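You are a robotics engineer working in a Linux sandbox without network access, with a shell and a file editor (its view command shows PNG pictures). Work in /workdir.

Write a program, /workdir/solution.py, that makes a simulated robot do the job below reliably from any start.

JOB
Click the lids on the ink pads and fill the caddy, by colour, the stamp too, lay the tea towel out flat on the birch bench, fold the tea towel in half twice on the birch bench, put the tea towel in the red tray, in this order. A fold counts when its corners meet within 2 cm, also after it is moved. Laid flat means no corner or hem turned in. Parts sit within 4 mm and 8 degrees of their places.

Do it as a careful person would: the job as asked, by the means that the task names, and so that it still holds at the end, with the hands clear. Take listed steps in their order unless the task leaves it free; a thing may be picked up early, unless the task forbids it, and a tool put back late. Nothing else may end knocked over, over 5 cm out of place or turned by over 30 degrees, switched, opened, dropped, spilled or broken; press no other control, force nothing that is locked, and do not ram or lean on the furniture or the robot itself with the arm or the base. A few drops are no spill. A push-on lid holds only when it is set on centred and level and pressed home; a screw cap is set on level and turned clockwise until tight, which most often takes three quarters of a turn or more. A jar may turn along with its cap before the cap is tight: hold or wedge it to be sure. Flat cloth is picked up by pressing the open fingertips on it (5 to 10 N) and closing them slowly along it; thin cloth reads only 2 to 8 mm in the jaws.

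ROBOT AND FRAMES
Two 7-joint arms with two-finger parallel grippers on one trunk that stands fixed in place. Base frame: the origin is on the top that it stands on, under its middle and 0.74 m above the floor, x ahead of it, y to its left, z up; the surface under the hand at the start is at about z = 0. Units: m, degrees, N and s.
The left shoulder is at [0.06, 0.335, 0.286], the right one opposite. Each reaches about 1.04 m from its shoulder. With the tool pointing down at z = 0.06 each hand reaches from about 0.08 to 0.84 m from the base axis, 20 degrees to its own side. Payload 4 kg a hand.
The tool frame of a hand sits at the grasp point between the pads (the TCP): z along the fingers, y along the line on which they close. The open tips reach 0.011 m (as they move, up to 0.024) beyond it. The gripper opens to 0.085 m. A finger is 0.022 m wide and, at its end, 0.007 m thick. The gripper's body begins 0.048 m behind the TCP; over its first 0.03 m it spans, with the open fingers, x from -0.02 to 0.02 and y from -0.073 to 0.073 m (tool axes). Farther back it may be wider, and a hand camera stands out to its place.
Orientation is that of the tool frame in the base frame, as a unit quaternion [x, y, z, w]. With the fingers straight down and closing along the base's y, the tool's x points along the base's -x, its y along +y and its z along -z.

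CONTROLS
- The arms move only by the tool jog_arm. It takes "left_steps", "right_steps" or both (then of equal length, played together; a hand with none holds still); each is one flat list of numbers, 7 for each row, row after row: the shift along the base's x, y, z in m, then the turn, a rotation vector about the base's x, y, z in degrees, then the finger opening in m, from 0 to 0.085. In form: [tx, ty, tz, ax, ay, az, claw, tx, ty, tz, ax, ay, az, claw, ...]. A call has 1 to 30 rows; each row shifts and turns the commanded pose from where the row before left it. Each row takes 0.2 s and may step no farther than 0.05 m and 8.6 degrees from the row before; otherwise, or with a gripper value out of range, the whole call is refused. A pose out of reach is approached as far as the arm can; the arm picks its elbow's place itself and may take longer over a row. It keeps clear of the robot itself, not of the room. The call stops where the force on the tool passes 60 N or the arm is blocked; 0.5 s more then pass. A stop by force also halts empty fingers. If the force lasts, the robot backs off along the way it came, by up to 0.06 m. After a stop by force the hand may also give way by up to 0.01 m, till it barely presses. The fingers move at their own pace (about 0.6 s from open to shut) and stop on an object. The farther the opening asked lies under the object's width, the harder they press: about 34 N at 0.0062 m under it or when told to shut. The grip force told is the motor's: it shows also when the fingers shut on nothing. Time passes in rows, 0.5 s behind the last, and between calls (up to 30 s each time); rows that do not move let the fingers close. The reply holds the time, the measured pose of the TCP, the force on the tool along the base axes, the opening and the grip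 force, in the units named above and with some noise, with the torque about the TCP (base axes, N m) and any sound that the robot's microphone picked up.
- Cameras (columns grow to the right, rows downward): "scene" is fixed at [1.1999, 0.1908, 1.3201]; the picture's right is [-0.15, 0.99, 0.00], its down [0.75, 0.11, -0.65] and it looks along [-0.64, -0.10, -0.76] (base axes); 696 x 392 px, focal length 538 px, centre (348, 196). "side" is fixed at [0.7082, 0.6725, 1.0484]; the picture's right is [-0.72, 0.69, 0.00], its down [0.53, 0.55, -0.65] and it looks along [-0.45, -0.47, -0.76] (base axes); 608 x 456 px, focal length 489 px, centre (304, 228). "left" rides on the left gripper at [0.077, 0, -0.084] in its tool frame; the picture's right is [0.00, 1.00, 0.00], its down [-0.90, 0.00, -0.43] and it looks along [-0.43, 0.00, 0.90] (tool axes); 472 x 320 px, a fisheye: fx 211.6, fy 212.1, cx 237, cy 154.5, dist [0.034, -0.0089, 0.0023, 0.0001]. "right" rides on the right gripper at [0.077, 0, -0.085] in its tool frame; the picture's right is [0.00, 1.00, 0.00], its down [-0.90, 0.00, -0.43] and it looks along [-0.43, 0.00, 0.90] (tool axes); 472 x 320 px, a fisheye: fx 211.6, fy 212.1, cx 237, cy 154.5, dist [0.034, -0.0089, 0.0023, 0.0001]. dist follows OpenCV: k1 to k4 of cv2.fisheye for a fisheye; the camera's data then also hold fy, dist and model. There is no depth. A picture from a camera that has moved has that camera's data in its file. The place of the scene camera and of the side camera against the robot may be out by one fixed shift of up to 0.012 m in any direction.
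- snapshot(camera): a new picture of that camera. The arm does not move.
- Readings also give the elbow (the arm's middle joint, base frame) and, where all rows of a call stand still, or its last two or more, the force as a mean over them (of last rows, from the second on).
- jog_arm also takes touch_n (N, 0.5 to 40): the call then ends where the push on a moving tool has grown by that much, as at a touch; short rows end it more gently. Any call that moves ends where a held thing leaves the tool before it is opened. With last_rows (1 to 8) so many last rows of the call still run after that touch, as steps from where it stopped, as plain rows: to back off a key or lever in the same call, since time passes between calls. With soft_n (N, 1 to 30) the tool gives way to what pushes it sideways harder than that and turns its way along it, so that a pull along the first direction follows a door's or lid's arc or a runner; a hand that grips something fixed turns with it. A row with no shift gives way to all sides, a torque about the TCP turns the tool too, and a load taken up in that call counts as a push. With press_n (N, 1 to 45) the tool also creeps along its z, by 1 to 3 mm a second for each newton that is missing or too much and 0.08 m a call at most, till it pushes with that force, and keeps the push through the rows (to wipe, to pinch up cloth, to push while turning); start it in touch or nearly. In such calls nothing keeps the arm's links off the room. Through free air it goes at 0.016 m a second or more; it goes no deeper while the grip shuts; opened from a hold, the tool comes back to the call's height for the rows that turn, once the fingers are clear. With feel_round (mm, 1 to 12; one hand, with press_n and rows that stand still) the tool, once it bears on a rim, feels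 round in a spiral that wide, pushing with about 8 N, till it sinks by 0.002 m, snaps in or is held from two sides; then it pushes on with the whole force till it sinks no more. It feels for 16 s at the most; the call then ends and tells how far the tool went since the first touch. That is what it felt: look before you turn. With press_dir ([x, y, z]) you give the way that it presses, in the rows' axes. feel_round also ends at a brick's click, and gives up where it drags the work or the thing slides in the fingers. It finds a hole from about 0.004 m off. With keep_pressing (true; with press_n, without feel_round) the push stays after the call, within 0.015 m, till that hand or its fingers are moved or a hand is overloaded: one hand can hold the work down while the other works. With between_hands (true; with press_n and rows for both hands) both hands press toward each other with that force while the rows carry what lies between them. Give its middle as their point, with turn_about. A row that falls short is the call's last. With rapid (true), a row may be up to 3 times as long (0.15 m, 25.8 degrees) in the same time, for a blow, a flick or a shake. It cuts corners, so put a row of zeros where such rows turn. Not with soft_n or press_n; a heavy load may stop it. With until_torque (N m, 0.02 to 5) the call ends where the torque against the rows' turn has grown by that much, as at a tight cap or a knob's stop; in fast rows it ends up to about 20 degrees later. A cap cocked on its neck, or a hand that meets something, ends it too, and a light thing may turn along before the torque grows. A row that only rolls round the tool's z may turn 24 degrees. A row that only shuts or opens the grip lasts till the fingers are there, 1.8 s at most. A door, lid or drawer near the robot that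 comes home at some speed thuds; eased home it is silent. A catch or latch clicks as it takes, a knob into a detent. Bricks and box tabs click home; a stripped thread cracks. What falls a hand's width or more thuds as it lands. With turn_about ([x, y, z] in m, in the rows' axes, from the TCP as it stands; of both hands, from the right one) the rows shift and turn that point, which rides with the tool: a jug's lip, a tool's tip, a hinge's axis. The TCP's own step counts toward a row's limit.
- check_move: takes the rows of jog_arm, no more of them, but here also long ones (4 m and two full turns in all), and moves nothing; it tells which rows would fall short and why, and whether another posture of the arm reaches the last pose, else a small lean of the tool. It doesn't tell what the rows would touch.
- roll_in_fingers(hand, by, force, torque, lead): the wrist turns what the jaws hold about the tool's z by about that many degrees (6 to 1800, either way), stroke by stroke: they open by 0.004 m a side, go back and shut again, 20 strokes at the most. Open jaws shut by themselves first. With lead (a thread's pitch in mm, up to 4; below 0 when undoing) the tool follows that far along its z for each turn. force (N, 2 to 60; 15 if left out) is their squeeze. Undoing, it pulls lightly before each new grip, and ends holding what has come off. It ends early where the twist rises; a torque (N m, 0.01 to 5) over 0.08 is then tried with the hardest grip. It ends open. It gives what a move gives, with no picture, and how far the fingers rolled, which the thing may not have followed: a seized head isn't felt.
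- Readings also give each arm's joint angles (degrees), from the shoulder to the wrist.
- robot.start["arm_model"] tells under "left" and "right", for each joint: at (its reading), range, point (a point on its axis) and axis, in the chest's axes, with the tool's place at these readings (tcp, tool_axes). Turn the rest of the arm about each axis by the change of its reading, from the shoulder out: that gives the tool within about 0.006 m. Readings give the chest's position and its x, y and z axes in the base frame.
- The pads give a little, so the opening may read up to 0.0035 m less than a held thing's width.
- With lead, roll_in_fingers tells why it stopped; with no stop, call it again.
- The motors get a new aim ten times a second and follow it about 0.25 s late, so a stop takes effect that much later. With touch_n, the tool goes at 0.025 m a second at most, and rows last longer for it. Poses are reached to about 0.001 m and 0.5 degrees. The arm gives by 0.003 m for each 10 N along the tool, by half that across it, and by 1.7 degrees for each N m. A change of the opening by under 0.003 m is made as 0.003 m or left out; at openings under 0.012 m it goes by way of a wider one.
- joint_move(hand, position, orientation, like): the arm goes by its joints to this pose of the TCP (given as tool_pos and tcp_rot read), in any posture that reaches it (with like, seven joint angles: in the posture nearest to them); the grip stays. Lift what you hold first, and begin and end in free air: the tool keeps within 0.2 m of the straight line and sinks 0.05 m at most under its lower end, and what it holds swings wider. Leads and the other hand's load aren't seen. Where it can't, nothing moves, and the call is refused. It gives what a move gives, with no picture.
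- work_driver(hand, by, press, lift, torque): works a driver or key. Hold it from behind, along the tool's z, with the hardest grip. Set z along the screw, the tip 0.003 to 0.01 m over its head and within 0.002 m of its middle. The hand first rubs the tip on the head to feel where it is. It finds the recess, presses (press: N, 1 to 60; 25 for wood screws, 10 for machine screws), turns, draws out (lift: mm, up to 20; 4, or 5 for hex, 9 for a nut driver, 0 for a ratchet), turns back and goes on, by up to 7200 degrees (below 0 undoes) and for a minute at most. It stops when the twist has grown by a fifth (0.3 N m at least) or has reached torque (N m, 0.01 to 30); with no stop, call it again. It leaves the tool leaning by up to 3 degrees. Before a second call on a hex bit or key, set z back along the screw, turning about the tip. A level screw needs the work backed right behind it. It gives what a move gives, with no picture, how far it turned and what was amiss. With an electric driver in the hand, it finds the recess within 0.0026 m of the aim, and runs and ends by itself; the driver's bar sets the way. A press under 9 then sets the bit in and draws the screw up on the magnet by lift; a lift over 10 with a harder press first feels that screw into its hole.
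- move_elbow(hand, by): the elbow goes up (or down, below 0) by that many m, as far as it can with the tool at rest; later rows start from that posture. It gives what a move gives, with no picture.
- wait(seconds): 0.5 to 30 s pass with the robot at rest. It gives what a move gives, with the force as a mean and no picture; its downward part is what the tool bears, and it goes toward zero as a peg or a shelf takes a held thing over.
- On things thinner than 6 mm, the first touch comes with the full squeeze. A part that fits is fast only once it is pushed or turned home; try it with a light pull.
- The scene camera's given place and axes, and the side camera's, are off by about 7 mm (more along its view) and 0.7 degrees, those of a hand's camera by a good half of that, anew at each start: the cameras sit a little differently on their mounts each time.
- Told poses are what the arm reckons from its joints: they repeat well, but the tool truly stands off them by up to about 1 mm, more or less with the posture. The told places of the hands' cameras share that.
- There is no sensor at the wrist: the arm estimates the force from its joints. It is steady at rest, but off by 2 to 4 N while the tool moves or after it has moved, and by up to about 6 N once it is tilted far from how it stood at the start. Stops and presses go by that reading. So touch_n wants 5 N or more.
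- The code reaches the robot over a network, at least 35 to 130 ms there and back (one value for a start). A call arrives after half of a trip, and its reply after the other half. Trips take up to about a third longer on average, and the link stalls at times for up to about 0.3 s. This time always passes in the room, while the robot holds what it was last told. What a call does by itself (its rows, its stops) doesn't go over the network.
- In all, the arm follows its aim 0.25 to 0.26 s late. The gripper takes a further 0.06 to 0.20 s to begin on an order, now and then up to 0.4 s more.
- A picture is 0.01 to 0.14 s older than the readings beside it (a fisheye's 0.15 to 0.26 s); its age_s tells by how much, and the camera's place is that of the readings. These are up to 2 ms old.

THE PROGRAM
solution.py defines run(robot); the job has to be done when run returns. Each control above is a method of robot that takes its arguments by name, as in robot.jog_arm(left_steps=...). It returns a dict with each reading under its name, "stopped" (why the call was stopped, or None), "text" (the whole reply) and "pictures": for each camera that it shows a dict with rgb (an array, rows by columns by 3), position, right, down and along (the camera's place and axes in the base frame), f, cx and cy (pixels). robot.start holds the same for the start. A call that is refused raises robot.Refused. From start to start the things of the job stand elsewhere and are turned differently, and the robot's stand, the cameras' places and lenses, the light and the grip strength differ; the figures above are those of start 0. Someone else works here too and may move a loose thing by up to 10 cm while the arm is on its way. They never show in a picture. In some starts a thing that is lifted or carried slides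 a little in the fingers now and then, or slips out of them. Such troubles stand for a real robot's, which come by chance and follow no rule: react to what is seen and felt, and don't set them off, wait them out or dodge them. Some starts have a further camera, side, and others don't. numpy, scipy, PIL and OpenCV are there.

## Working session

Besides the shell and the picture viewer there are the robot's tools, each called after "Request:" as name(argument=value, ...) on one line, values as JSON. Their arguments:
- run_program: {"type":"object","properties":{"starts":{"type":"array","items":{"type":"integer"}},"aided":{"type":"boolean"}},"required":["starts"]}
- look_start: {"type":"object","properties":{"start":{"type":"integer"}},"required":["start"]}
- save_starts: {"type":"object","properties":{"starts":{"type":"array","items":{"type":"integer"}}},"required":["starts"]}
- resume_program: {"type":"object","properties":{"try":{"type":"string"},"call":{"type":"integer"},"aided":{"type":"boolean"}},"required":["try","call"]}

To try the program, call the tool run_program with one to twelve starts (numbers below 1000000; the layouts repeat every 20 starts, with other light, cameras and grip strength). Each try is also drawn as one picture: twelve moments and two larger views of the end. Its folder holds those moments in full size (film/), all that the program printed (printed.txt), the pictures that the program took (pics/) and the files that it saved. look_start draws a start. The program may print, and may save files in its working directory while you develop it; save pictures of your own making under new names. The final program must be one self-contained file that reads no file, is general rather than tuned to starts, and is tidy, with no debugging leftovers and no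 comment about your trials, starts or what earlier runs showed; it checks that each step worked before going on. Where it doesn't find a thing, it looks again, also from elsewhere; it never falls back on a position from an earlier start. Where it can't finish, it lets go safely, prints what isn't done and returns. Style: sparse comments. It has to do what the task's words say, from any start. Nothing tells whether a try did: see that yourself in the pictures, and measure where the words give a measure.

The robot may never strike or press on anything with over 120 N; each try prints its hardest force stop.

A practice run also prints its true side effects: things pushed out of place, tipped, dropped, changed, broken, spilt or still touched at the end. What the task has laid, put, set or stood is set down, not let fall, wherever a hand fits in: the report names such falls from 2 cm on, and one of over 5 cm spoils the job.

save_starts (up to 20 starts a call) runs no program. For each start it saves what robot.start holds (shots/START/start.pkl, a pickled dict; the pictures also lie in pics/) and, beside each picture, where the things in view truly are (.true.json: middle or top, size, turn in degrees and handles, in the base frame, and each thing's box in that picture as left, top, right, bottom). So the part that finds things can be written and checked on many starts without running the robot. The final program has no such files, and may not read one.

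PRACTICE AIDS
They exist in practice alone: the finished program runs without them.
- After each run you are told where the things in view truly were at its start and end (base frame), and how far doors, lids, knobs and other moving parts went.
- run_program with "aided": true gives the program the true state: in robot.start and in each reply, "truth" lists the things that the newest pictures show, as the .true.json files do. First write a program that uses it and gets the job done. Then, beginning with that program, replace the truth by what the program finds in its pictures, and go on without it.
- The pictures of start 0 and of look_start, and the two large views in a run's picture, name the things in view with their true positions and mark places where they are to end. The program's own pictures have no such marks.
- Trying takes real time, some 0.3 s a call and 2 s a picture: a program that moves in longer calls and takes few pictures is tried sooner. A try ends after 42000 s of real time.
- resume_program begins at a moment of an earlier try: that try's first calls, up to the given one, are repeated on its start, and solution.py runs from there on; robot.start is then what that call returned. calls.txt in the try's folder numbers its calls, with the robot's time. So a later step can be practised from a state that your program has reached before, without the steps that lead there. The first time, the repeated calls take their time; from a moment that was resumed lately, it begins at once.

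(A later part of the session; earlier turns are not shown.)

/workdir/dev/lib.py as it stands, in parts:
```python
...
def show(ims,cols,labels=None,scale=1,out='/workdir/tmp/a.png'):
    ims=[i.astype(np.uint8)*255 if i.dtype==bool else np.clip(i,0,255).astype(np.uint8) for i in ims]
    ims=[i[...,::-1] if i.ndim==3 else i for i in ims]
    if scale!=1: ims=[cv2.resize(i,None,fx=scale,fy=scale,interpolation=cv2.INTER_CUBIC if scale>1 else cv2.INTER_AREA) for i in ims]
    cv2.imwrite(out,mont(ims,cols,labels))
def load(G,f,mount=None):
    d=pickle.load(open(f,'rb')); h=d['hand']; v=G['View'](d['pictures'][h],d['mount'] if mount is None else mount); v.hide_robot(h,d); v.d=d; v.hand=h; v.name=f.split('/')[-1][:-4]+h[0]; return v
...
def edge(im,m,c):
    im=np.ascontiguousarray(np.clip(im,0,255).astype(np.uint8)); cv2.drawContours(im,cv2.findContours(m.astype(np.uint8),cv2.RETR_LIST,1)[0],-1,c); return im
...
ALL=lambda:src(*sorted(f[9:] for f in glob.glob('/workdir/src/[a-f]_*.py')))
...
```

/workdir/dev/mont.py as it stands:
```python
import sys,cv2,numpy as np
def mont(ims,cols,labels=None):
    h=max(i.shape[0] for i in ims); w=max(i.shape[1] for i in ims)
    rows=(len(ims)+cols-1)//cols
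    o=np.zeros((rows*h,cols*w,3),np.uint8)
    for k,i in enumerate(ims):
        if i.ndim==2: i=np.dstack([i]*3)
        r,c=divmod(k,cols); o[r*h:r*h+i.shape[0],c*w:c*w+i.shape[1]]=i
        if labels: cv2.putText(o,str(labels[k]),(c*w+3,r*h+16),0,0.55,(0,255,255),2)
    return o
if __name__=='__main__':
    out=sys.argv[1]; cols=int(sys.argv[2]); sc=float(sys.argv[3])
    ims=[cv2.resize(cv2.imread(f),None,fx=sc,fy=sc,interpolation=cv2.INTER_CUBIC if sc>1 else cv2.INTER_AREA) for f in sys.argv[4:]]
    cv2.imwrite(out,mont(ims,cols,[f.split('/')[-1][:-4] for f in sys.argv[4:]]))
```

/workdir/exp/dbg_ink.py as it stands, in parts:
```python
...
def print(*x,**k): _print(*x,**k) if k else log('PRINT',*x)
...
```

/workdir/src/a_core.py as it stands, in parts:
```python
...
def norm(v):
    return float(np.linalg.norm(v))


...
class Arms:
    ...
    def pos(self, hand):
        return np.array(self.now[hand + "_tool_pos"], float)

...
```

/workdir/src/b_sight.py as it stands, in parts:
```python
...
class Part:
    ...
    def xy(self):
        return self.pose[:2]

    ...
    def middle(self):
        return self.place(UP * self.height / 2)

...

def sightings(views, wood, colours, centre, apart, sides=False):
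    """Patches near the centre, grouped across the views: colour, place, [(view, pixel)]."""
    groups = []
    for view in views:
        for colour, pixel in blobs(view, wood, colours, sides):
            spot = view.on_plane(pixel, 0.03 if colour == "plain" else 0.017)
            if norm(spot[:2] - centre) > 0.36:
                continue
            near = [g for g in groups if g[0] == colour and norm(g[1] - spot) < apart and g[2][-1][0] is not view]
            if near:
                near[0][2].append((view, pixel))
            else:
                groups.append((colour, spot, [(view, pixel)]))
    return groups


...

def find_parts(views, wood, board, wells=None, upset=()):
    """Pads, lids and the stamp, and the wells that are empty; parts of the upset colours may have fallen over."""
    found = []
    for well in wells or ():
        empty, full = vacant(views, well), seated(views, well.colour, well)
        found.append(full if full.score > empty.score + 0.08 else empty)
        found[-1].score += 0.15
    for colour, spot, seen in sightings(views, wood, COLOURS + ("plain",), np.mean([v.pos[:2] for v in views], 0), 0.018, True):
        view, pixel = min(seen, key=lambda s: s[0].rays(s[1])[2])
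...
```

```bash
cd /workdir && cat exp/dbg.py exp/dbg_ink.py; cat dev/raw.py dev/up.py dev/lib.py; ls runs/071_start71 | head; ls runs/071_start71/pics | wc -l
```

```text
import pickle as _pk, time as _tm
_T0=_tm.time()
def log(*x):
    with np.printoptions(precision=4,suppress=True,linewidth=200), open('log.txt','a') as f: print(*[round(float(v),4) if isinstance(v,(float,np.floating)) else v for v in x],file=f)
def brief(a,h,tag=''):
    log(tag,h,'t',a.now['clock'],'rt %.0f'%(_tm.time()-_T0),a.now[h+'_tool_pos'],'F',a.now[h+'_ft_force'],'gap',a.gap(h),a.now[h+'_grasp_force'],'j',a.now[h+'_joint angles'])
def truth(a,name):
    return [t for t in a.now.get('truth',[]) if t['name']==name]
_N=[0]; _C=[0]
def film(a,tag,cams=('scene',)):
    for c in cams:
        v=a.call('snapshot',camera=c)['pictures'][c]; _N[0]+=1
        cv2.imwrite('f%03d_%s.jpg'%(_N[0],tag),v['rgb'][...,::-1])
    t=truth(a,'tea towel')
    if t: log('  TOWEL',tag,'call',_C[0],(np.array(t[0]['own_corners'])*1000).round().astype(int).tolist(),t[0].get('lies_open'),t[0].get('top_z'),{k:v for k,v in t[0].items() if k not in('name','centre','corners','top_z','own_corners','lies_open')})
    return np.array(t[0]['own_corners']) if t else None
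_call=Arms.call
def _logged(self,name,**args):
    e0=name=='move_elbow' and (self.now[args['hand']+'_elbow'],self.now['clock']); r=_call(self,name,**args); _C[0]+=1
    if e0: log(' elbow',_C[0],args['hand'][0],round(args['by'],3),np.round(e0[0],2),np.round(r[args['hand']+'_elbow'],2),round(r['clock']-e0[1],1))
    if name!='snapshot':
        extra=[l[:170] for l in r['text'].split('\n') if not l.startswith(('left_','right_','chest','clock','taken','left joints allow','right joints allow')) and 'by as much as was asked' not in l]
        if extra: log('   !!',_C[0],r['clock'],name,extra)
    elif args['camera'] in HANDS:
        _pk.dump(dict(self.now,hand=args['camera'],mount=self.mount[args['camera']]),open('v%04d.pkl'%_C[0],'wb'))
    return r
Arms.call=_logged
_track=Arms._track
def _tr(self,hand,rows,lost):
    p=self.aim[hand][0]+np.sum(np.array(rows)[:,:3],0); _track(self,hand,rows,lost); m=self.pos(hand)-p
    if not lost and norm(m)>0.004: log('   miss',_C[0],hand,np.round(m*1000).tolist(),self.force(hand))
Arms._track=_tr

_print=print
def print(*x,**k): _print(*x,**k) if k else log('PRINT',*x)
def _near(a,xy,names=('round ink pad','ink pad lid','star stamp')):
    return [(t['name'][-3:],(np.round((np.array(t['centre'])[:2]-xy[:2])*1000,1)).tolist(),t['foot_top_z'],t['tilt']) for t in a.now.get('truth',[]) if t['name'] in names and norm(np.array(t['centre'])[:2]-xy[:2])<0.02]
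def _wrap(cls,name,after):
    f=getattr(cls,name)
    def g(self,*x,**k):
        r=None
        try: r=f(self,*x,**k); return r
        finally: after(self,r,*x)
    setattr(cls,name,g)
_fit=fit; _LAST=[]
def fit(views,parts,*x):
    r=_fit(views,parts,*x); _LAST.append(parts[0]); del _LAST[:-5]; return r
_wrap(InkJob,'calibrate',lambda s,r:log('mount',{h:np.round(m,4).tolist() for h,m in s.arms.mount.items()},'board',s.bench.board.centre,s.bench.board.half,'edge',s.bench.edge,'tray',s.bench.tray and (s.bench.tray.centre,s.bench.tray.half),s.bench.wood))
_wrap(InkJob,'find_wells',lambda s,r:log('wells',[(w.colour[0],np.round(w.xy*1000,1).tolist(),round(w.score,2)) for w in s.wells]))
_wrap(InkJob,'survey',lambda s,r:log('SURVEY',_C[0],s.arms.now['clock'],' '.join(_nm(p)+'*'*int(s.on_edge(p)) for p in s.parts),''.join(c[0] for c in s.filled),[(t['name'][-3:],t['centre'],t['tilt']) for t in s.arms.now.get('truth',[]) if t.get('tilt',0)>25] or ''))
_wrap(InkJob,'inspect',lambda s,r,p:log('INSPECT',_C[0],_nm(p),[_nm(q) for q in s.parts if norm(q.middle-p.middle)<0.025],[(x[0],x[3]) for x in _near(s.arms,p.middle)]))
_wrap(InkJob,'stand_up',lambda s,r,p:log('STOOD',_C[0],_nm(p)))
def _nm(p): return '%s.%s%s:%.2f'%(p.colour[0],p.kind,'' if not isinstance(p,Fallen) else '^' if p.toward is None else '>%d'%p.toward,p.score)
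_wrap(InkJob,'check',lambda s,r,p,rot:log(' check',p.colour,p.kind,'%.2f'%p.score,_near(s.arms,p.xy)))
_wrap(InkJob,'check_hold',lambda s,r,v:s.held and log('  hold %.2f'%_LAST[-1].score,np.round((_LAST[-1].xy-s.held_foot()[:2])*1000,1),_near(s.arms,s.held_foot())[:1]))
_wrap(InkJob,'lower',lambda s,r,f,*x:s.held and log('  lower',np.round((s.held_foot()-f)*1000,1),s.arms.force(s.hand),s.arms.gap(s.hand)))
_wrap(InkJob,'press',lambda s,r,f,*x:log('  press',f,s.held_foot() if s.held else s.arms.pos(s.hand),s.arms.force(s.hand)))
import sys; sys.path.insert(0,'dev')
from lib import *
d='runs/'+sys.argv[1]; fs=[glob.glob(f'{d}/pics/{int(n):03d}_*.png')[0] for n in sys.argv[3:]]
show([pic(f)['rgb'] for f in fs],int(sys.argv[2]),sys.argv[3:])
# up.py RUN_startK lo hi [cols] [raw]: top views from the pictures of an unaided try
import sys; sys.path.insert(0,'dev')
from lib import *
G=ALL(); d='runs/'+sys.argv[1]; lo,hi=int(sys.argv[2]),int(sys.argv[3]); cols=int(sys.argv[4]) if len(sys.argv)>4 else 6; mode=sys.argv[5] if len(sys.argv)>5 else ''
fs=sorted((int(f.split('/')[-1].split('_')[0]),f) for f in glob.glob(d+'/pics/*.png'))
groups=[]
for n,f in fs:
    if not lo<=n<=hi: continue
    v=G['View'](pic(f)); v.n=n; v.h=f.split('_')[-1][0]
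    if groups and mode!='raw' and abs(groups[-1][-1].pos[2]-v.pos[2])<0.004 and n-groups[-1][-1].n<5 and (v.h!=groups[-1][-1].h): groups[-1].append(v)
    else: groups.append([v])
ims=[];lab=[]
for g in groups:
    if mode=='both' and len(g)<2: continue
    if mode=='close' and len(g)<4: continue
    if mode=='raw': ims.append(g[0].rgb)
    else:
        c=(0.33,0.0 if g[0].pos[1]<0.25 else 0.36)
        P=[G['Plan'](v,c,(0.28,0.26),0.003,0.52/(1500/cols)) for v in g]
        k=np.argmin([np.linalg.norm(p.xy-v.pos[:2],axis=-1)+~p.clear+0.5*((np.dstack([p.xy,0*p.xy[...,0]])-v.pos)@v.axes[1]/np.linalg.norm(np.dstack([p.xy,0*p.xy[...,0]])-v.pos,axis=-1)>0.17)*(np.abs((p.xy-v.pos[:2])@v.axes[0,:2])<0.07) for p,v in zip(P,g)],0)
        ims.append(np.choose(k[...,None],[p.rgb for p in P]))
    lab.append('%d%s'%(g[-1].n,g[0].h if len(g)==1 else ''))
show(ims,cols,lab,scale=min(1,1500/cols/ims[0].shape[1])); print(len(ims))
import sys,json,glob,pickle,cv2,numpy as np
sys.path.insert(0,'/workdir/dev')
from mont import mont
np.set_printoptions(precision=4,suppress=True,linewidth=200)
def src(*fs):
    g={}
    exec(compile(''.join(open('/workdir/'+f).read() for f in fs),'src','exec'),g); return g
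def pic(path):
    d=json.load(open(path[:-4]+'.json')); d['rgb']=cv2.imread(path)[...,::-1]; return d
def true(path): return json.load(open(path[:-4]+'.true.json'))['things']
def show(ims,cols,labels=None,scale=1,out='/workdir/tmp/a.png'):
    ims=[i.astype(np.uint8)*255 if i.dtype==bool else np.clip(i,0,255).astype(np.uint8) for i in ims]
    ims=[i[...,::-1] if i.ndim==3 else i for i in ims]
    if scale!=1: ims=[cv2.resize(i,None,fx=scale,fy=scale,interpolation=cv2.INTER_CUBIC if scale>1 else cv2.INTER_AREA) for i in ims]
    cv2.imwrite(out,mont(ims,cols,labels))
def load(G,f,mount=None):
    d=pickle.load(open(f,'rb')); h=d['hand']; v=G['View'](d['pictures'][h],d['mount'] if mount is None else mount); v.hide_robot(h,d); v.d=d; v.hand=h; v.name=f.split('/')[-1][:-4]+h[0]; return v
def views(G,run): return [load(G,f) for f in sorted(glob.glob(f'/workdir/runs/{run}/v*.pkl'))]
def edge(im,m,c):
    im=np.ascontiguousarray(np.clip(im,0,255).astype(np.uint8)); cv2.drawContours(im,cv2.findContours(m.astype(np.uint8),cv2.RETR_LIST,1)[0],-1,c); return im
def bench_of(G,run):
    import re
    S=eval(re.search(r'^STATE (.*)',open(f'/workdir/runs/{run}/log.txt').read(),re.M)[1]); b=G['Bench'].__new__(G['Bench'])
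    b.wood={h:np.array(m) for h,m in S['wood'].items()}; b.edge=S['edge']
    for k in('board','caddy','tray'): setattr(b,k,G['Box'](np.array(S[k])))
    return b
ALL=lambda:src(*sorted(f[9:] for f in glob.glob('/workdir/src/[a-f]_*.py')))
def look(G,f,mount=np.zeros(6),gap=0.0):
    h=f.split('_')[-1][:-4]; v=G['View'](pic(f),mount); R=G['Rot'].align_vectors(v.told[1:],[[0,1,0],[-.9,0,-.43],[-.43,0,.9]])[0]; o=G['OTHER'][h]
    v.hide_robot(h,{h+'_tool_pos':v.told[0]-R.apply(G['LENS']),h+'_tcp_rot':R.as_quat(),h+'_finger_gap':gap,o+'_tool_pos':[0,0,3],o+'_tcp_rot':[0,1,0,0],o+'_finger_gap':0.085,o+'_elbow':[0,0,4]}); return v
calls.txt
film
film.png
log.txt
pics
printed.txt
solution.py
v0002.pkl
v0003.pkl
v0006.pkl
184
```

```bash
cd /workdir && cat src/a_core.py
```

```text
"""Caps the ink pads, fills the caddy, then spreads, folds and trays the tea towel."""
import contextlib
import itertools

import cv2
import numpy as np
from scipy import ndimage, optimize
from scipy.spatial.transform import Rotation as Rot

HANDS = ("left", "right")
SIDE = {"left": 1.0, "right": -1.0}
OTHER = {"left": "right", "right": "left"}
OPEN = 0.085
UP = np.array([0.0, 0.0, 1.0])
SHOULDER = {h: np.array([0.06, 0.335 * SIDE[h], 0.286]) for h in HANDS}
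WRIST = 0.31                # from the wrist's centre to the TCP
ARM_SPAN = (0.262, 0.72)    # from the shoulder to the wrist's centre
UPPER_ARM, FOREARM = 0.42, 0.314
WRIST_BEND = 112
TIP = 0.0235                # from the TCP to the shut fingertips
LENS = np.array([0.077, 0.0, -0.085])


class Trouble(Exception):
    """A step did not work."""


# ---------------------------------------------------------------- geometry

def norm(v):
    return float(np.linalg.norm(v))


def unit(v):
    return np.asarray(v, float) / max(norm(v), 1e-9)


def at(xy, z):
    return np.array([xy[0], xy[1], z], float)


def heading(deg):
    return np.array([np.cos(np.radians(deg)), np.sin(np.radians(deg))])


def bearing(v):
    return float(np.degrees(np.arctan2(v[1], v[0])))


def wrap(deg, period=360.0):
    return (deg + period / 2) % period - period / 2


def down(yaw=0.0, lean=0.0):
    """Fingers down; a positive lean swings the tips toward the camera's side."""
    return Rot.from_euler("ZY", [yaw, 180.0 + lean], degrees=True)


def turned(rotvec):
    return Rot.from_rotvec(rotvec, degrees=True)


def finger_reach(gap):
    return float(np.interp(gap, [0.02, 0.037, 0.055, 0.065, 0.085], [TIP, 0.0225, 0.0194, 0.0172, 0.0106]))


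def arm_vector(hand, position, rotation):
    return position - rotation.apply(UP * WRIST) - SHOULDER[hand]


def yaw_and_tilt(rotation):
    back = -rotation.apply(UP)
    tilt = unit(np.cross(UP, back)) * np.degrees(np.arccos(np.clip(back[2], -1, 1)))
    return bearing(-(turned(-tilt) * rotation).apply([1, 0, 0])), tilt


def wrist_roll(hand, position, rotation):
    """How far the last joint is from the middle of its range."""
    return wrap(yaw_and_tilt(rotation)[0] - bearing(arm_vector(hand, position, rotation)) - SIDE[hand] * 167)


def overreach(hand, position, rotation):
    """1 if the wrist is too far from the shoulder or bent too much, -1 if too near or almost straight, else 0."""
    arm = arm_vector(hand, position, rotation)
    span, out = norm(arm), unit(arm)
    if not ARM_SPAN[0] < span < ARM_SPAN[1]:
        return np.sign(span - 0.5)
    up, along = unit(UP - out * out[2]), (UPPER_ARM ** 2 - FOREARM ** 2 + span ** 2) / (2 * span)
    forearm = unit(arm - out * along - up * np.sqrt(UPPER_ARM ** 2 - along ** 2))
    if forearm @ rotation.apply(UP) < np.cos(np.radians(WRIST_BEND)):
        return 1
    return -int(np.cross(forearm, rotation.apply(UP)) @ np.cross(up, out) < 0.2)


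def reachable(hand, position, rotation):
    return not overreach(hand, position, rotation) and abs(wrist_roll(hand, position, rotation)) < 160


def eased(hand, position, rotation):
    """The pose, tilted about the fingertips as far as the arm needs to reach it."""
    tip = position + rotation.apply(UP * TIP)
    for _ in range(60):
        way = overreach(hand, position, rotation)
        if not way:
            break
        rotation = turned(way * unit(np.cross(rotation.apply(UP), arm_vector(hand, position, rotation)))) * rotation
        position = tip - rotation.apply(UP * TIP)
    return position, rotation


def tip_pose(xy, height, rotation):
    return at(xy, height) - rotation.apply(UP * TIP), rotation


def lens_pose(xy, height, rotation):
    return at(xy, height) - rotation.apply(LENS), rotation


class View:
    """A picture with its camera model."""

    def __init__(self, pic, mount=np.zeros(6)):
        self.rgb = np.asarray(pic["rgb"], np.float32)
        self.told = np.array([pic[k] for k in ("position", "right", "down", "along")], float)
        self.f = np.array([pic["f"], pic.get("fy", pic["f"])], float)
        self.c = np.array([pic["cx"], pic["cy"]], float) - 0.5
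        self.fisheye = pic.get("model") == "fisheye"
        self.dist = np.array(pic["dist"], float)[:4] if self.fisheye else np.zeros(4)
        self.clear = np.ones(self.rgb.shape[:2], bool)
        self.hand = None
        self.remount(mount)

    def remount(self, mount):
        self.pos = self.told[0] + mount[:3] @ self.told[1:]
        self.axes = Rot.from_rotvec(mount[3:]).as_matrix() @ self.told[1:]

    def _bend(self, t):
        k, s = self.dist, t * t
        return t * (1 + s * (k[0] + s * (k[1] + s * (k[2] + s * k[3]))))

    def project(self, points):
        q = (np.asarray(points, float) - self.pos) @ self.axes.T
        if not self.fisheye:
            return q[..., :2] / np.maximum(q[..., 2:], 1e-3) * self.f + self.c
        r = np.maximum(np.hypot(q[..., 0], q[..., 1]), 1e-9)
        scale = self._bend(np.arctan2(r, q[..., 2])) / r
        return q[..., :2] * scale[..., None] * self.f + self.c

    def rays(self, pixels):
        m = (np.asarray(pixels, float) - self.c) / self.f
        r = np.maximum(np.linalg.norm(m, axis=-1, keepdims=True), 1e-9)
        t = r if self.fisheye else np.arctan(r)
        for _ in range(6 if self.fisheye else 0):
            t = t * r / self._bend(t)
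        return np.concatenate([m / r * np.sin(t), np.cos(t)], -1) @ self.axes

    def on_plane(self, pixels, z):
        d = self.rays(pixels)
        return self.pos + d * (z - self.pos[2]) / np.minimum(d[..., 2:], -1e-3)

    def hide_robot(self, hand, readings):
        """Mask the rim of the lens, this hand's fingers, the trunk and the arms."""
        self.hand = hand
        rays = self.rays(np.dstack(np.indices(self.clear.shape)[::-1]))
        hidden = (rays @ self.axes[2] < 0.48).astype(np.uint8)
        balls = [(UP * z, 0.06) for z in np.arange(0.0, 0.5, 0.05)]
        for h in HANDS:
            tcp, rot = np.array(readings[h + "_tool_pos"]), Rot.from_quat(readings[h + "_tcp_rot"])
            gap = readings[h + "_finger_gap"]
            y, z = gap / 2, finger_reach(gap)
            frames = [(0.011, y, y + 0.008, z), (0.012, y, y + 0.016, z - 0.034),
                      (0.016, y - 0.002, y + 0.031, z - 0.042), (0.021, 0.005, 0.075, -0.075), (0.021, 0.005, 0.075, -0.11)]
            blocks = [[(i * x, s * w, d) for x, *ys, d in pair for w in ys for i in (-1, 1)]
                      for pair in zip(frames, frames[1:]) for s in (-1, 1)]
            blocks.append(list(itertools.product((-0.036, 0.036), (-0.04, 0.04), (-0.066, -0.11))))
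            for block in blocks:
                corners = tcp + rot.apply(block)
                if h == hand or np.all((corners - self.pos) @ self.axes[2] > 0):
                    cv2.fillConvexPoly(hidden, cv2.convexHull(np.int32(self.project(corners) + 0.5)), 1)
            balls += [(at(SHOULDER[h], z), 0.08) for z in np.arange(0.0, 0.35, 0.05)]
            if h != hand:
                wrist, elbow = tcp - rot.apply(UP * WRIST), np.array(readings[h + "_elbow"])
                balls += [(tcp - rot.apply(UP * d), 0.03 + 0.2 * d) for d in np.linspace(0.09, WRIST, 7)]
                balls += [(tcp + rot.apply(LENS - UP * 0.015), 0.04)]
                balls += [(p, 0.085) for p in np.linspace(wrist, elbow, 8)]
        for centre, radius in balls:
            distance = max(norm(centre - self.pos), radius * 1.05)
            hidden[rays @ unit(centre - self.pos) > np.sqrt(1 - (radius / distance) ** 2)] = 1
        self.clear = cv2.dilate(hidden, np.ones((7, 7))) == 0


# ---------------------------------------------------------------- the robot

class Arms:
    """Absolute moves and pictures on top of the robot's relative rows."""

    def __init__(self, robot):
        self.robot = robot
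        self.now = dict(robot.start)
        self.aim = {h: (self.pos(h), self.rot(h)) for h in HANDS}
        self.snaps = 0
        self.mount = {h: np.zeros(6) for h in HANDS}
        self.claw = {h: 0.0 if self.now[h + "_grasp_force"] > 5 else min(OPEN, self.gap(h)) for h in HANDS}

    def pos(self, hand):
        return np.array(self.now[hand + "_tool_pos"], float)

    def rot(self, hand):
        return Rot.from_quat(self.now[hand + "_tcp_rot"])

    def gap(self, hand):
        return float(self.now[hand + "_finger_gap"])

    def force(self, hand):
        return np.array(self.now[hand + "_ft_force"], float)

    def call(self, name, **args):
        try:
            reply = getattr(self.robot, name)(**args)
        except self.robot.Refused as refusal:
            raise Trouble(f"the robot refused {name}: {refusal}") from refusal
        self.now.update(reply)
        self.snaps += sum("heard" in line and "snap" in line for line in reply["text"].splitlines())
        return reply

    def look(self, hand):
        view = View(self.call("snapshot", camera=hand)["pictures"][hand], self.mount[hand])
        view.hide_robot(hand, self.now)
        return view

    def wait(self, seconds):
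        return self.call("wait", seconds=seconds)

    def rows(self, rows, **options):
        count = len(next(iter(rows.values())))
        for i in range(0, count, 30):
            steps = {h + "_steps": [float(x) for x in np.ravel(r[i:i + 30])] for h, r in rows.items()}
            reply = self.call("jog_arm", **steps, **options)
            for h, r in rows.items():
                self._track(h, r[i:i + 30], bool(reply["stopped"]) or "press_n" in options)
            if reply["stopped"]:
                break
        return reply

    def _track(self, hand, rows, lost):
        """Follow the commanded pose, which the next rows start from."""
        p, r = self.aim[hand]
        for row in rows:
            p, r = p + row[:3], Rot.from_rotvec(row[3:6], degrees=True) * r
        miss, turn = self.pos(hand) - p, (self.rot(hand) * r.inv()).as_rotvec()
        resting = norm(rows[-1][:3]) < 0.006 and norm(rows[-1][3:6]) < 1.5
        trust = float(lost or norm(self.force(hand)) < 7 and (resting or norm(miss) > 0.005))
        self.aim[hand] = (p + trust * miss, Rot.from_rotvec(trust * turn) * r)

    def follow(self, paths, speed=0.22, spin=40.0, settle=0, **options):
        """paths: hand -> list of (position, rotation or None); the hands pass them together."""
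        rows = {h: [] for h in paths}
        last = {h: self.aim[h] for h in paths}
        for poses in zip(*paths.values()):
            legs = {}
            for h, (p, r) in zip(paths, poses):
                r = last[h][1] if r is None else r
                legs[h] = np.r_[p - last[h][0], (r * last[h][1].inv()).as_rotvec(degrees=True)]
                last[h] = (np.asarray(p, float), r)
            seconds = max(max(norm(d[:3]) / speed, norm(d[3:]) / spin) for d in legs.values())
            n = max(1, int(np.ceil(seconds / 0.2)))
            for h, d in legs.items():
                rows[h] += [np.r_[d / n, self.claw[h]]] * n
        return self.rows({h: r + [np.r_[np.zeros(6), self.claw[h]]] * settle for h, r in rows.items()}, **options)

    def go(self, paths, **options):
        """Like follow, but within the arms' reach and turning the way round that the wrists allow."""
        fine = {}
        for h, poses in paths.items():
            fine[h], (p0, r0) = [], self.aim[h]
            roll = -SIDE[h] * self.now[h + "_joint angles"][6]
            roll += wrap(wrist_roll(h, p0, r0) - roll)
            for p1, r1 in poses:
                p1, r1 = eased(h, np.asarray(p1, float), r0 if r1 is None else r1)
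                (yaw0, tilt0), (yaw1, tilt1) = yaw_and_tilt(r0), yaw_and_tilt(r1)
                swing = wrist_roll(h, p1, r1) - roll
                swing += wrap(yaw1 - yaw0 - swing)
                fine[h] += [eased(h, p0 + (p1 - p0) * s, turned(tilt0 + (tilt1 - tilt0) * s) * down(yaw0 + swing * s))
                            for s in (1 / 3, 2 / 3, 1.0)]
                p0, r0, roll = p1, r1, wrist_roll(h, p1, r1)
        reply = self.follow(fine, **options)
        for h in paths:
            self.raise_elbow(h)
            self.unwind(h)
        return reply

    def unwind(self, hand):
        """With the upper arm upright, joints 1 and 3 drift against each other; undo that while the hand is free."""
        like = list(self.now[hand + "_joint angles"])
        free = self.gap(hand) < self.claw[hand] * 1.05 + 0.0006 and self.pos(hand)[2] > 0.18
        if free and abs(like[2]) > (55 if abs(like[1]) < 15 else 95):
            like[:3] = wrap(like[0] - like[2]), like[1] * np.cos(np.radians(like[2])), 0
            with contextlib.suppress(Trouble):
                self.call("joint_move", hand=hand, position=self.pos(hand).tolist(),
                          orientation=self.rot(hand).as_quat().tolist(), like=[float(a) for a in like])
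                self.aim[hand] = self.pos(hand), self.rot(hand)

    def raise_elbow(self, hand):
        """Turns of the wrist swing the elbow aside, toward the other arm too; put it back on top."""
        arm = unit(arm_vector(hand, self.pos(hand), self.rot(hand)))
        inward, elbow = SIDE[hand] * unit(np.cross(arm, UP)), self.now[hand + "_elbow"] - SHOULDER[hand]
        aside, above = elbow @ inward, elbow @ unit(UP - arm * arm[2])
        if aside > 0.07 or aside < -0.2:
            with contextlib.suppress(Trouble):
                self.call("move_elbow", hand=hand, by=float(np.clip(np.hypot(aside, above) - above, 0.02, 0.3)))

    def move(self, hand, position, rotation=None, **options):
        return self.follow({hand: [(np.asarray(position, float), rotation)]}, **options)

    def shift(self, hand, delta, **options):
        return self.move(hand, self.aim[hand][0] + delta, **options)

    def grip(self, hands, opening, steps=1, hold=0, **options):
        rows = {}
        for h in [hands] if isinstance(hands, str) else hands:
            ramp = np.linspace(min(OPEN, max(self.gap(h), 0.0)), opening, steps + 1)[1:]
            rows[h] = [np.r_[np.zeros(6), g] for g in list(ramp) + [opening] * hold]
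            self.claw[h] = opening
        return self.rows(rows, **options)
```

```bash
cd /workdir && sed -n '/^SURVEY 245/,/^SURVEY 275/p' runs/071_start71/log.txt | cut -c1-220; sed -n '246,254p' runs/071_start71/calls.txt | cut -c1-260; echo; sed -n '/^SURVEY 236/,+1p' runs/071_start70/log.txt | cut -c1-220;  grep -E '^(INSPECT|ROUTE)' runs/071_start70/log.txt | cut -c1-200 | head -30
```

```text
SURVEY 245 401.6 r.capped:0.80 b.capped:0.75 g.capped:0.74 p.stamp:0.73 o.capped:0.79  [('pad', [0.285, -0.279, 0.032], 28), ('lid', [0.285, -0.285, 0.045], 28)]
 check orange capped 0.63 [('pad', [1.1, -6.0], [0.011, 0.054], 28), ('lid', [1.1, -12.0], [0.028, 0.062], 28)]
PRINT Trying again: the orange capped is not in the fingers.
SURVEY 260 430.8 b.capped:0.78 r.capped:0.75 p.stamp:0.73 g.capped:0.70 o.capped:0.67  [('pad', [0.285, -0.278, 0.033], 30), ('lid', [0.285, -0.285, 0.045], 30)]
 check orange capped 0.65 [('pad', [1.7, 2.8], [0.01, 0.055], 30), ('lid', [1.7, -4.2], [0.027, 0.063], 30)]
PRINT Trying again: the orange capped is not in the fingers.
SURVEY 275 463.0 r.capped:0.79 b.capped:0.71 p.stamp:0.70 g.capped:0.69 o.capped:0.59  
246 410.9 s jog_arm
247 410.9 s snapshot
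248 412.1 s jog_arm
249 413.9 s jog_arm
250 419.6 s jog_arm
251 420.6 s jog_arm
252 421.5 s jog_arm
253 423.4 s jog_arm
254 423.5 s snapshot

SURVEY 236 410.1 r.capped:0.75 b.capped:0.70 g.capped:0.69 p.stamp:0.69 o.lid:0.51  
 check plain stamp 0.64 [('amp', [1.0, -0.8], [0.006, 0.056], 0)]
ROUTE lid red [[527, -219, 64], [527, -219, 64], [527, -219, 64], [499, -230, 64]] [0, -30]
ROUTE lid orange [[535, -376, 64], [424, -359, 64], [424, -359, 30], [414, -360, 30]] [-20, -30]
ROUTE lid blue [[423, -428, 64], [423, -428, 64], [423, -428, 64], [424, -460, 64]] [-90, -30]
ROUTE lid orange [[413, -360, 30], [409, -344, 30], [409, -344, 64], [398, -260, 64]] [-30, -20]
ROUTE lid green [[351, -315, 30], [424, -344, 30], [424, -344, 64], [509, -358, 64]] [-20, -60]
ROUTE lid blue [[426, -462, 64], [426, -462, 64], [426, -462, 64], [462, -306, 64]] [-30, -30]
INSPECT 145 b.pad:0.77 ['b.pad:0.65'] [('pad', 0)]
INSPECT 153 b.lid:0.77 ['b.lid:0.52'] [('lid', 0)]
ROUTE lid blue [[424, -446, 64], [424, -446, 64], [424, -446, 64], [461, -306, 64]] [-30, -30]
ROUTE lid red [[501, -232, 30], [469, -254, 30], [469, -254, 64], [395, -412, 64]] [-30, -30]
ROUTE capped orange [[353, -245, 30], [334, -269, 30], [334, -269, 64], [275, -275, 64]] [-20, -30]
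INSPECT 219 o.capped^:0.75 ['o.lid:0.51'] [('pad', 0), ('lid', 0)]
ROUTE stamp plain [[479, -371, 64], [479, -371, 64], [479, -371, 64], [276, -342, 64]] [-60, -30]
ROUTE capped green [[483, -318, 64], [483, -318, 64], [483, -318, 64], [269, -414, 64]] [-30, -40]
ROUTE capped blue [[421, -286, 64], [421, -286, 64], [421, -286, 64], [328, -298, 64]] [-20, -20]
ROUTE capped red [[352, -389, 64], [352, -389, 64], [352, -389, 64], [325, -371, 64]] [-30, -30]
INSPECT 302 o.capped:0.65 ['o.lid:0.55'] [('pad', 0), ('lid', 0)]
INSPECT 334 o.capped^:0.78 ['o.lid:0.52'] [('pad', 0), ('lid', 0)]
INSPECT 368 o.capped^:0.69 ['o.lid:0.58'] [('pad', 0), ('lid', 0)]
INSPECT 401 o.capped:0.69 ['o.lid:0.55'] [('pad', 0), ('lid', 0)]
INSPECT 418 o.capped>177:0.44 [] []
```

```bash
cd /workdir && ls runs/071_start70/pics | grep png | awk -F_ '$1>200&&$1<240' | tr '\n' ' '; ls runs/071_start71/pics | grep png | awk -F_ '$1>235&&$1<250' | tr '\n' ' '; ls runs/071_start69/pics | grep png | awk -F_ '$1>194&&$1<290' | tr '\n' ' '
```

```text
203_right.png 210_right.png 219_right.png 221_right.png 223_right.png 226_right.png 228_right.png 235_right.png 239_right.png 238_right.png 245_right.png 248_right.png 195_right.png 199_right.png 208_right.png 222_right.png 229_right.png 232_right.png 234_right.png 236_right.png 239_right.png 241_right.png 244_right.png 247_right.png 251_right.png 253_right.png 256_right.png 260_right.png 265_right.png 267_right.png 269_right.png 271_right.png 273_right.png 277_right.png 280_right.png 283_right.png 285_right.png 288_right.png 
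```

```bash
cd /workdir && cat > dev/vv.py <<'E'
# vv.py RUN_startK cols lo hi : montage of saved views
import sys; sys.path.insert(0,'dev')
from lib import *
fs=[f for f in sorted(glob.glob(f'runs/{sys.argv[1]}/v*.pkl')) if int(sys.argv[3])<=int(f[-8:-4])<=int(sys.argv[4])]
ds=[pickle.load(open(f,'rb')) for f in fs]
show([d['pictures'][d['hand']]['rgb'] for d in ds],int(sys.argv[2]),[f[-8:-4] for f in fs]); print([f[-8:-4] for f in fs])
E
python3 dev/vv.py 071_start70 3 202 219
```

```text
['0202', '0205', '0207', '0209', '0211', '0213', '0216', '0219']
```

View /workdir/tmp/a.png

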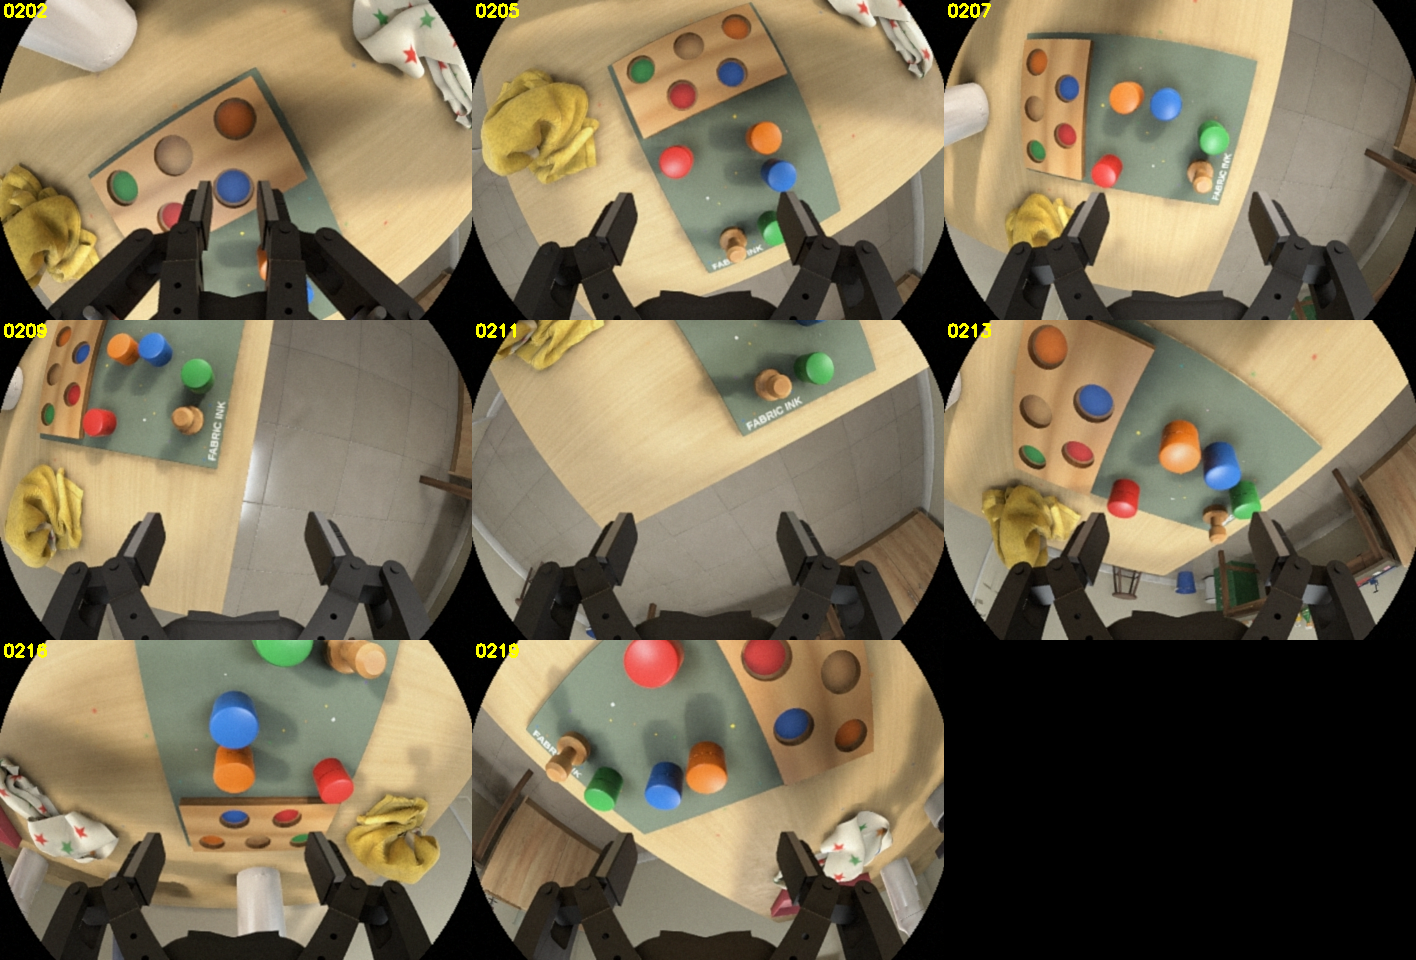

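```bash
cd /workdir && cat dev/perch2.py; grep -E '^(mount|wells)' runs/071_start70/log.txt | cut -c1-400; cat src/c_bench.py
```

```text
import sys,os,re,time; sys.path.insert(0,'dev')
from lib import *
G=ALL()
def one(a):
    r,c,up=a; b=bench_of(G,r); L=open(f'runs/{r}/log.txt').read(); N=dict(r='red',g='green',b='blue',o='orange',p='plain')
    W=[G['Part']('well',N[k],[xy[0]/1000,xy[1]/1000,0.02]) for k,xy,_ in eval(re.search(r'^wells (.*)',L,re.M)[1])]
    ns=[n for n in sorted(int(f[-8:-4]) for f in glob.glob(f'runs/{r}/v*.pkl')) if n>c]
    V=[load(G,f'runs/{r}/v%04d.pkl'%n) for n in ns[:12]]; V=[v for v in V if v.pos[2]>0.25][:4]
    t=time.time(); P=[p for p in (G['find_on_caddy'](V,b.wood['right'],k,W,set()) for k in N.values()) if p]
    T={(t['name'][-3:],tuple(np.round(np.array(t['centre'])*1000).astype(int).tolist()),t['tilt']) for t in V[0].d['truth'] if t['name'] in('round ink pad','star stamp') and t['centre'][0]<0.32}
    return '%s %d %.0fs %s\n     T %s'%(r,c,time.time()-t,[(p.kind[:3],p.colour[0],(p.middle*1000).round().astype(int).tolist(),round(np.linalg.norm(p.tilt)),round(float(p.score),2),'S'*int(p.sunk>0)) for p in P if p.kind!='well' and p.xy[0]<0.32],T)
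import multiprocessing as mp
for s in mp.Pool(4).map(one,[('070_start60',204,'b'),('070_start60',433,'bro'),('070_start61',241,'r'),('070_start61',298,'ro'),('070_start63',214,'o'),('070_start63',420,'op'),('070_start64',208,'b'),('070_start64',321,'bo'),('070_start65',263,'r'),('070_start65',524,'rp')]): print(s.replace("'",'').replace(',',''))
mount {'left': [0.0001, 0.0005, -0.0075, 0.004, 0.0024, -0.0095], 'right': [0.0012, -0.0027, -0.0003, 0.005, -0.0033, -0.0059]} board [ 0.419 -0.315] [0.105 0.109] edge 0.562 tray (array([0.3231, 0.3329]), array([0.1388, 0.1136])) {'left': array([0.1862, 0.3355], dtype=float32), 'right': array([0.1388, 0.2982], dtype=float32)}
wells [('r', [284.6, -348.1], 0.86), ('b', [284.5, -282.0], 0.86), ('o', [230.0, -248.8], 0.92), ('g', [230.6, -381.4], 0.93), ('p', [230.3, -315.1], 0.93)]


# ---------------------------------------------------------------- the bench

TRAY_RIM = 0.035
QUADRANTS = np.array([[1, 1], [1, -1], [-1, -1], [-1, 1]])  # far left, far right, near right, near left


class Plan:
    """A top view at one height; rows run along x, columns along y."""

    def __init__(self, view, centre, half, z=0.0, step=0.002):
        self.origin, self.step = np.subtract(centre, half), step
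        self.xy = self.origin + step * np.dstack(np.indices(np.int32(np.broadcast_to(half, 2) * 2 / step)))
        pixels = view.project(np.dstack([self.xy, np.full(self.xy.shape[:2], z)]))
        self.rgb = sample(view.rgb, pixels)
        self.clear = sample(view.clear, pixels) > 0.99

    def largest(self, mask, least):
        """The outline of the largest patch, if it has that area."""
        line = max(outlines(mask), key=cv2.contourArea, default=None)
        if line is not None and cv2.contourArea(line) * self.step ** 2 > least:
            return self.origin + self.step * line[:, ::-1]
        return None


class Box:
    """The smallest rectangle round some points; its first axis is the one nearer to x."""

    def __init__(self, points):
        angle = wrap(cv2.minAreaRect(np.float32(points * 1000))[2], 90.0)
        self.axes = np.array([heading(angle), heading(angle + 90)])
        own = points @ self.axes.T
        self.half = np.ptp(own, axis=0) / 2
        self.centre = (own.min(0) + self.half) @ self.axes

    def margins(self, xy):
        return self.half - np.abs((xy - self.centre) @ self.axes.T)

    def depth(self, xy):
        """How far inside; negative outside."""
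        return self.margins(xy).min(-1)

    def corners(self, margin=0.0):
        return self.centre + QUADRANTS * (self.half + margin) @ self.axes


class Bench:
    """Where the large things stand, and how the wood looks to each camera."""

    def __init__(self, arms):
        self.arms = arms
        self.board = self.caddy = self.tray = self.edge = None
        for x, y, z in ((0.33, 0.22, 0.42), (0.3, 0.38, 0.48), (0.38, 0.3, 0.34)):
            arms.go({h: [(np.array([x, SIDE[h] * y, z]), down(SIDE[h] * 10))] for h in HANDS})
            views = {h: arms.look(h) for h in HANDS}
            self.wood = {h: wood_tone(views[h]) for h in HANDS}
            for h in HANDS:
                self.see_board(h, views[h])
                self.see_tray(OTHER[h], views[OTHER[h]])
                self.see_edge(h, views[h])
            if self.board and self.tray and self.edge:
                break

    def see_board(self, hand, view):
        plan = Plan(view, (0.34, 0.0), (0.21, 0.65), BOARD_TOP)
        mask = opened(paints(plan.rgb, self.wood[hand])["board"] & plan.clear, 1)
        mask = opened(ndimage.binary_fill_holes(mask) & closed(mask, 11), 5)
        line = plan.largest(grown(mask, 1), 0.015)
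        if line is not None:
            self.board = Box(line)

    def see_tray(self, hand, view):
        plan = Plan(view, (0.36, 0.0), (0.3, 0.7), TRAY_RIM)
        line = plan.largest(opened(paints(plan.rgb, self.wood[hand])["tray"] & plan.clear, 2), 0.008)
        whole = line is not None and 4 * Box(line).half.prod() > 0.054
        if whole:
            self.tray = Box(line)
        return whole

    def wood_in(self, hand, plan):
        return np.all(np.abs(chroma(plan.rgb) - self.wood[hand]) < [0.08, 0.09], axis=-1) & plan.clear

    def see_edge(self, hand, view):
        plan = Plan(view, (0.55, 0.0), (0.2, 0.2))
        share = self.wood_in(hand, plan).sum(1) / np.maximum(plan.clear.sum(1), 20)
        ends = np.flatnonzero((share[:-1] > 0.4) & (share[1:] <= 0.4))
        if len(ends):
            self.edge = plan.xy[ends[-1], 0, 0]

    def sharpen_edge(self, views):
        places = []
        for view in views:
            plan = Plan(view, (self.edge, view.pos[1]), (0.02, 0.25), step=0.0005)
            bare = plan.clear.all(0) & (self.wood_in(view.hand, plan)[:20].mean(0) > 0.3)
            fall = -np.diff(plan.rgb[:, bare] @ [1.0, 0.0, -0.5], axis=0)
            if bare.sum() > 100:
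                fall = np.median(ndimage.gaussian_filter1d(fall, 4, axis=0), axis=1)
                places.append(plan.xy[np.argmax(fall), 0, 0])
        self.edge = np.mean(places or [self.edge])

    def obstacles(self):
        """The corners and the height of each."""
        things = [(self.board, 0.004, BOARD_TOP), (self.caddy, 0.044, 0.04), (self.tray, 0.006, TRAY_RIM)]
        return [(box.corners(margin), top) for box, margin, top in things if box]

    def ground(self, xy, radius):
        """The height of what stands near that spot."""
        return max([top for corners, top in self.obstacles() if Box(corners).depth(xy) > -radius], default=0.0)

    def lane(self):
        """The least and the greatest y of the bare stretch in the middle."""
        sides = [corners[:, 1] for corners, _ in self.obstacles()]
        return (max([y.max() for y in sides if y.mean() < 0], default=-0.3),
                min([y.min() for y in sides if y.mean() > 0], default=0.3))

    def park(self, hand):
        out = max(0.35, SIDE[hand] * self.board.centre[1] + 0.245)
        self.arms.go({hand: [(np.array([0.36, SIDE[hand] * out, 0.28]), down(SIDE[hand] * 90))]})
```

```bash
cd /workdir && cat > dev/ink.py <<'E'
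import sys,os,re,time; sys.path.insert(0,'dev')
from lib import *
from numpy import array,float32
G=ALL(); N=dict(r='red',g='green',b='blue',o='orange',p='plain')
def setup(r):
    L=open(f'runs/{r}/log.txt').read()
    W=[G['Part']('well',N[k],[xy[0]/1000,xy[1]/1000,0.02]) for k,xy,_ in eval(re.search(r'^wells (.*)',L,re.M)[1])]
    m=re.search(r"^mount .* board \[(.*?)\] \[(.*?)\] edge .* (\{'left': array.*)",L,re.M)
    b=G['Box'].__new__(G['Box']); b.centre=array(m[1].split(),float); b.half=array(m[2].split(),float)
    b.axes=G['Box'](array([w.xy for w in W])).axes
    return b,W,eval(m[3])
def vs(r,lo,hi): return [load(G,f) for f in sorted(glob.glob(f'runs/{r}/v*.pkl')) if lo<=int(f[-8:-4])<=hi]
def nm(p): return '%s.%s%s%s:%.2f@%s/%d'%(p.colour[0],p.kind[:3],'S'*int(p.sunk>0),'' if not isinstance(p,G['Fallen']) else '^' if p.toward is None else '>%d'%p.toward,p.score,(p.middle*1000).round().astype(int).tolist(),np.linalg.norm(p.tilt))
E
cat > tmp/t.py <<'E'
exec(open('dev/ink.py').read())
r='071_start70'; b,W,wood=setup(r)
for lo,hi in (205,211),(213,219):
    V=vs(r,lo,hi); w=wood[V[0].hand]
    print([(c,(s*1000).round().tolist(),[(v.name,p.round().tolist()) for v,p in seen]) for c,s,seen in G['sightings'](V,w,('orange',),np.mean([v.pos[:2] for v in V],0),0.018,True)])
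    al=[]; f=G['fit']
    def ff(views,parts,*x): 
        r=f(views,parts,*x); al.append(parts[0]); return r
    G['fit']=ff
    P=G['find_parts'](V,w,b,W,{'orange'}); G['fit']=f
    print([nm(p) for p in P if p.kind!='well'])
    print([nm(p) for p in sorted(set(al),key=lambda p:-p.score) if np.linalg.norm(p.middle[:2]-[.372,-.285])<0.02][:8])
print([(t['name'],t['centre'],t['tilt'],t['foot_top_z']) for t in V[0].d['truth'] if 'tilt' in t and abs(t['centre'][0]-.372)<.02])
show([edge(v.rgb,G['paints'](v.rgb,w)['orange'],(0,0,255)) for v in V],3)
E
python3 tmp/t.py
```

```text
[('orange', [372.0, -285.0, 17.0], [('v0205r', [290.0, 137.0]), ('v0207r', [185.0, 100.0]), ('v0209r', [124.0, 31.0])]), ('orange', [258.0, -358.0, 17.0], [('v0205r', [195.0, 80.0]), ('v0207r', [113.0, 141.0]), ('v0209r', [66.0, 74.0])]), ('orange', [232.0, -252.0, 17.0], [('v0205r', [263.0, 28.0]), ('v0207r', [94.0, 62.0]), ('v0209r', [64.0, 16.0])]), ('orange', [343.0, -294.0, 17.0], [('v0207r', [162.0, 100.0])]), ('orange', [301.0, -389.0, 17.0], [('v0209r', [76.0, 100.0])])]
['o.cap^:0.75@[371, -286, 24]/180', 'r.cap:0.75@[352, -388, 24]/0', 'b.cap:0.70@[419, -285, 24]/0', 'g.cap:0.69@[483, -317, 24]/0', 'p.sta:0.69@[479, -372, 31]/0']
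['o.cap^:0.75@[371, -286, 24]/180', 'o.cap:0.63@[371, -285, 24]/0', 'o.cap:0.57@[371, -286, 27]/0', 'o.pad>134:0.52@[370, -284, 34]/50', 'o.lid:0.44@[371, -284, 14]/0', 'o.pad>22:0.43@[373, -285, 33]/34', 'o.pad>94:0.42@[370, -283, 32]/107', 'o.lid>2:0.41@[362, -285, 24]/90']
[('orange', [341.0, -412.0, 17.0], [('v0213r', [167.0, 181.0])]), ('orange', [276.0, -376.0, 17.0], [('v0213r', [124.0, 146.0])]), ('orange', [367.0, -280.0, 17.0], [('v0213r', [234.0, 115.0]), ('v0216r', [234.0, 128.0]), ('v0219r', [233.0, 124.0])]), ('orange', [233.0, -249.0, 17.0], [('v0213r', [106.0, 25.0]), ('v0219r', [376.0, 93.0])]), ('orange', [212.0, -248.0, 17.0], [('v0216r', [212.0, 207.0])]), ('orange', [268.0, -354.0, 17.0], [('v0216r', [288.0, 184.0])]), ('orange', [272.0, -323.0, 17.0], [('v0219r', [321.0, 40.0])])]
['p.sta:0.64@[480, -372, 31]/0', 'r.cap:0.62@[353, -388, 26]/1', 'g.cap:0.55@[484, -317, 24]/0', 'o.lid:0.51@[372, -285, 14]/0', 'b.cap:0.50@[420, -285, 26]/0']
['o.lid:0.51@[372, -285, 14]/0', 'o.cap>8:0.37@[373, -284, 24]/89', 'o.cap>-78:0.37@[371, -286, 24]/90', 'o.pad>-122:0.37@[371, -286, 29]/113', 'o.cap>74:0.36@[372, -283, 25]/82', 'o.cap>-125:0.35@[370, -286, 24]/90', 'o.cap>-48:0.35@[372, -286, 24]/90', 'o.lid>-3:0.34@[368, -286, 21]/102']
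[('round ink pad', [0.372, -0.285, 0.02], 0, [0.006, 0.035]), ('ink pad lid', [0.372, -0.285, 0.034], 0, [0.026, 0.042]), ('ink board', [0.36, -0.318, 0.003], 0, [0.0, 0.006])]
```

```bash
cd /workdir && sed -n '/^DROP at \[ 468/,/^SURVEY 279/p' runs/071_start69/log.txt | cut -c1-200; python3 dev/vv.py 071_start69 4 195 223
```

```text
DROP at [ 468. -349.   89.] 194
 check green pad 0.67 [('pad', [-0.6, -0.7], [0.006, 0.035], 0)]
PRINT Trying again: the green lid slipped out of the fingers.
 elbow 208 r 0.037 [ 0.36 -0.21  0.55] [ 0.36 -0.29  0.58] 1.8
 elbow 211 r 0.02 [ 0.27 -0.3   0.65] [ 0.27 -0.31  0.65] 1.1
INSPECT 212 g.lid:0.70 ['g.pad:0.64'] [('pad', 0)]
 elbow 219 r 0.02 [ 0.25 -0.32  0.66] [ 0.24 -0.34  0.67] 1.2
INSPECT 220 g.lid:0.69 ['g.lid:0.56'] [('lid', 0)]
SURVEY 220 432.3 b.lid:0.84 r.pad:0.80 r.lid:0.79 b.pad:0.71 p.stamp:0.71 o.capped:0.68 g.pad:0.64 g.lid:0.56  
 check green lid 0.77 [('lid', [-0.4, -1.0], [0.006, 0.022], 0)]
PRINT Trying again: the fingers did not get round the green lid.
 elbow 238 r 0.02 [ 0.34 -0.26  0.59] [ 0.34 -0.28  0.6 ] 1.1
 elbow 241 r 0.02 [ 0.26 -0.3   0.65] [ 0.24 -0.35  0.67] 1.7
INSPECT 242 g.lid:0.76 ['g.lid:0.58'] [('lid', 0)]
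INSPECT 249 g.pad:0.62 ['g.pad:0.61'] [('pad', 0)]
SURVEY 249 497.7 r.pad:0.89 b.pad:0.82 b.lid:0.81 r.lid:0.78 o.capped:0.74 p.stamp:0.71 g.pad:0.61 g.lid:0.58  
 check green lid 0.74 [('lid', [-0.9, -0.8], [0.006, 0.022], 0)]
PRINT Trying again: the fingers did not get round the green lid.
SURVEY 279 548.4 r.pad:0.86 b.lid:0.82 r.lid:0.78 b.pad:0.76 p.stamp:0.72 o.capped:0.65  
['0195', '0198', '0200', '0202', '0204', '0206', '0209', '0212', '0215', '0217', '0220', '0223']
```

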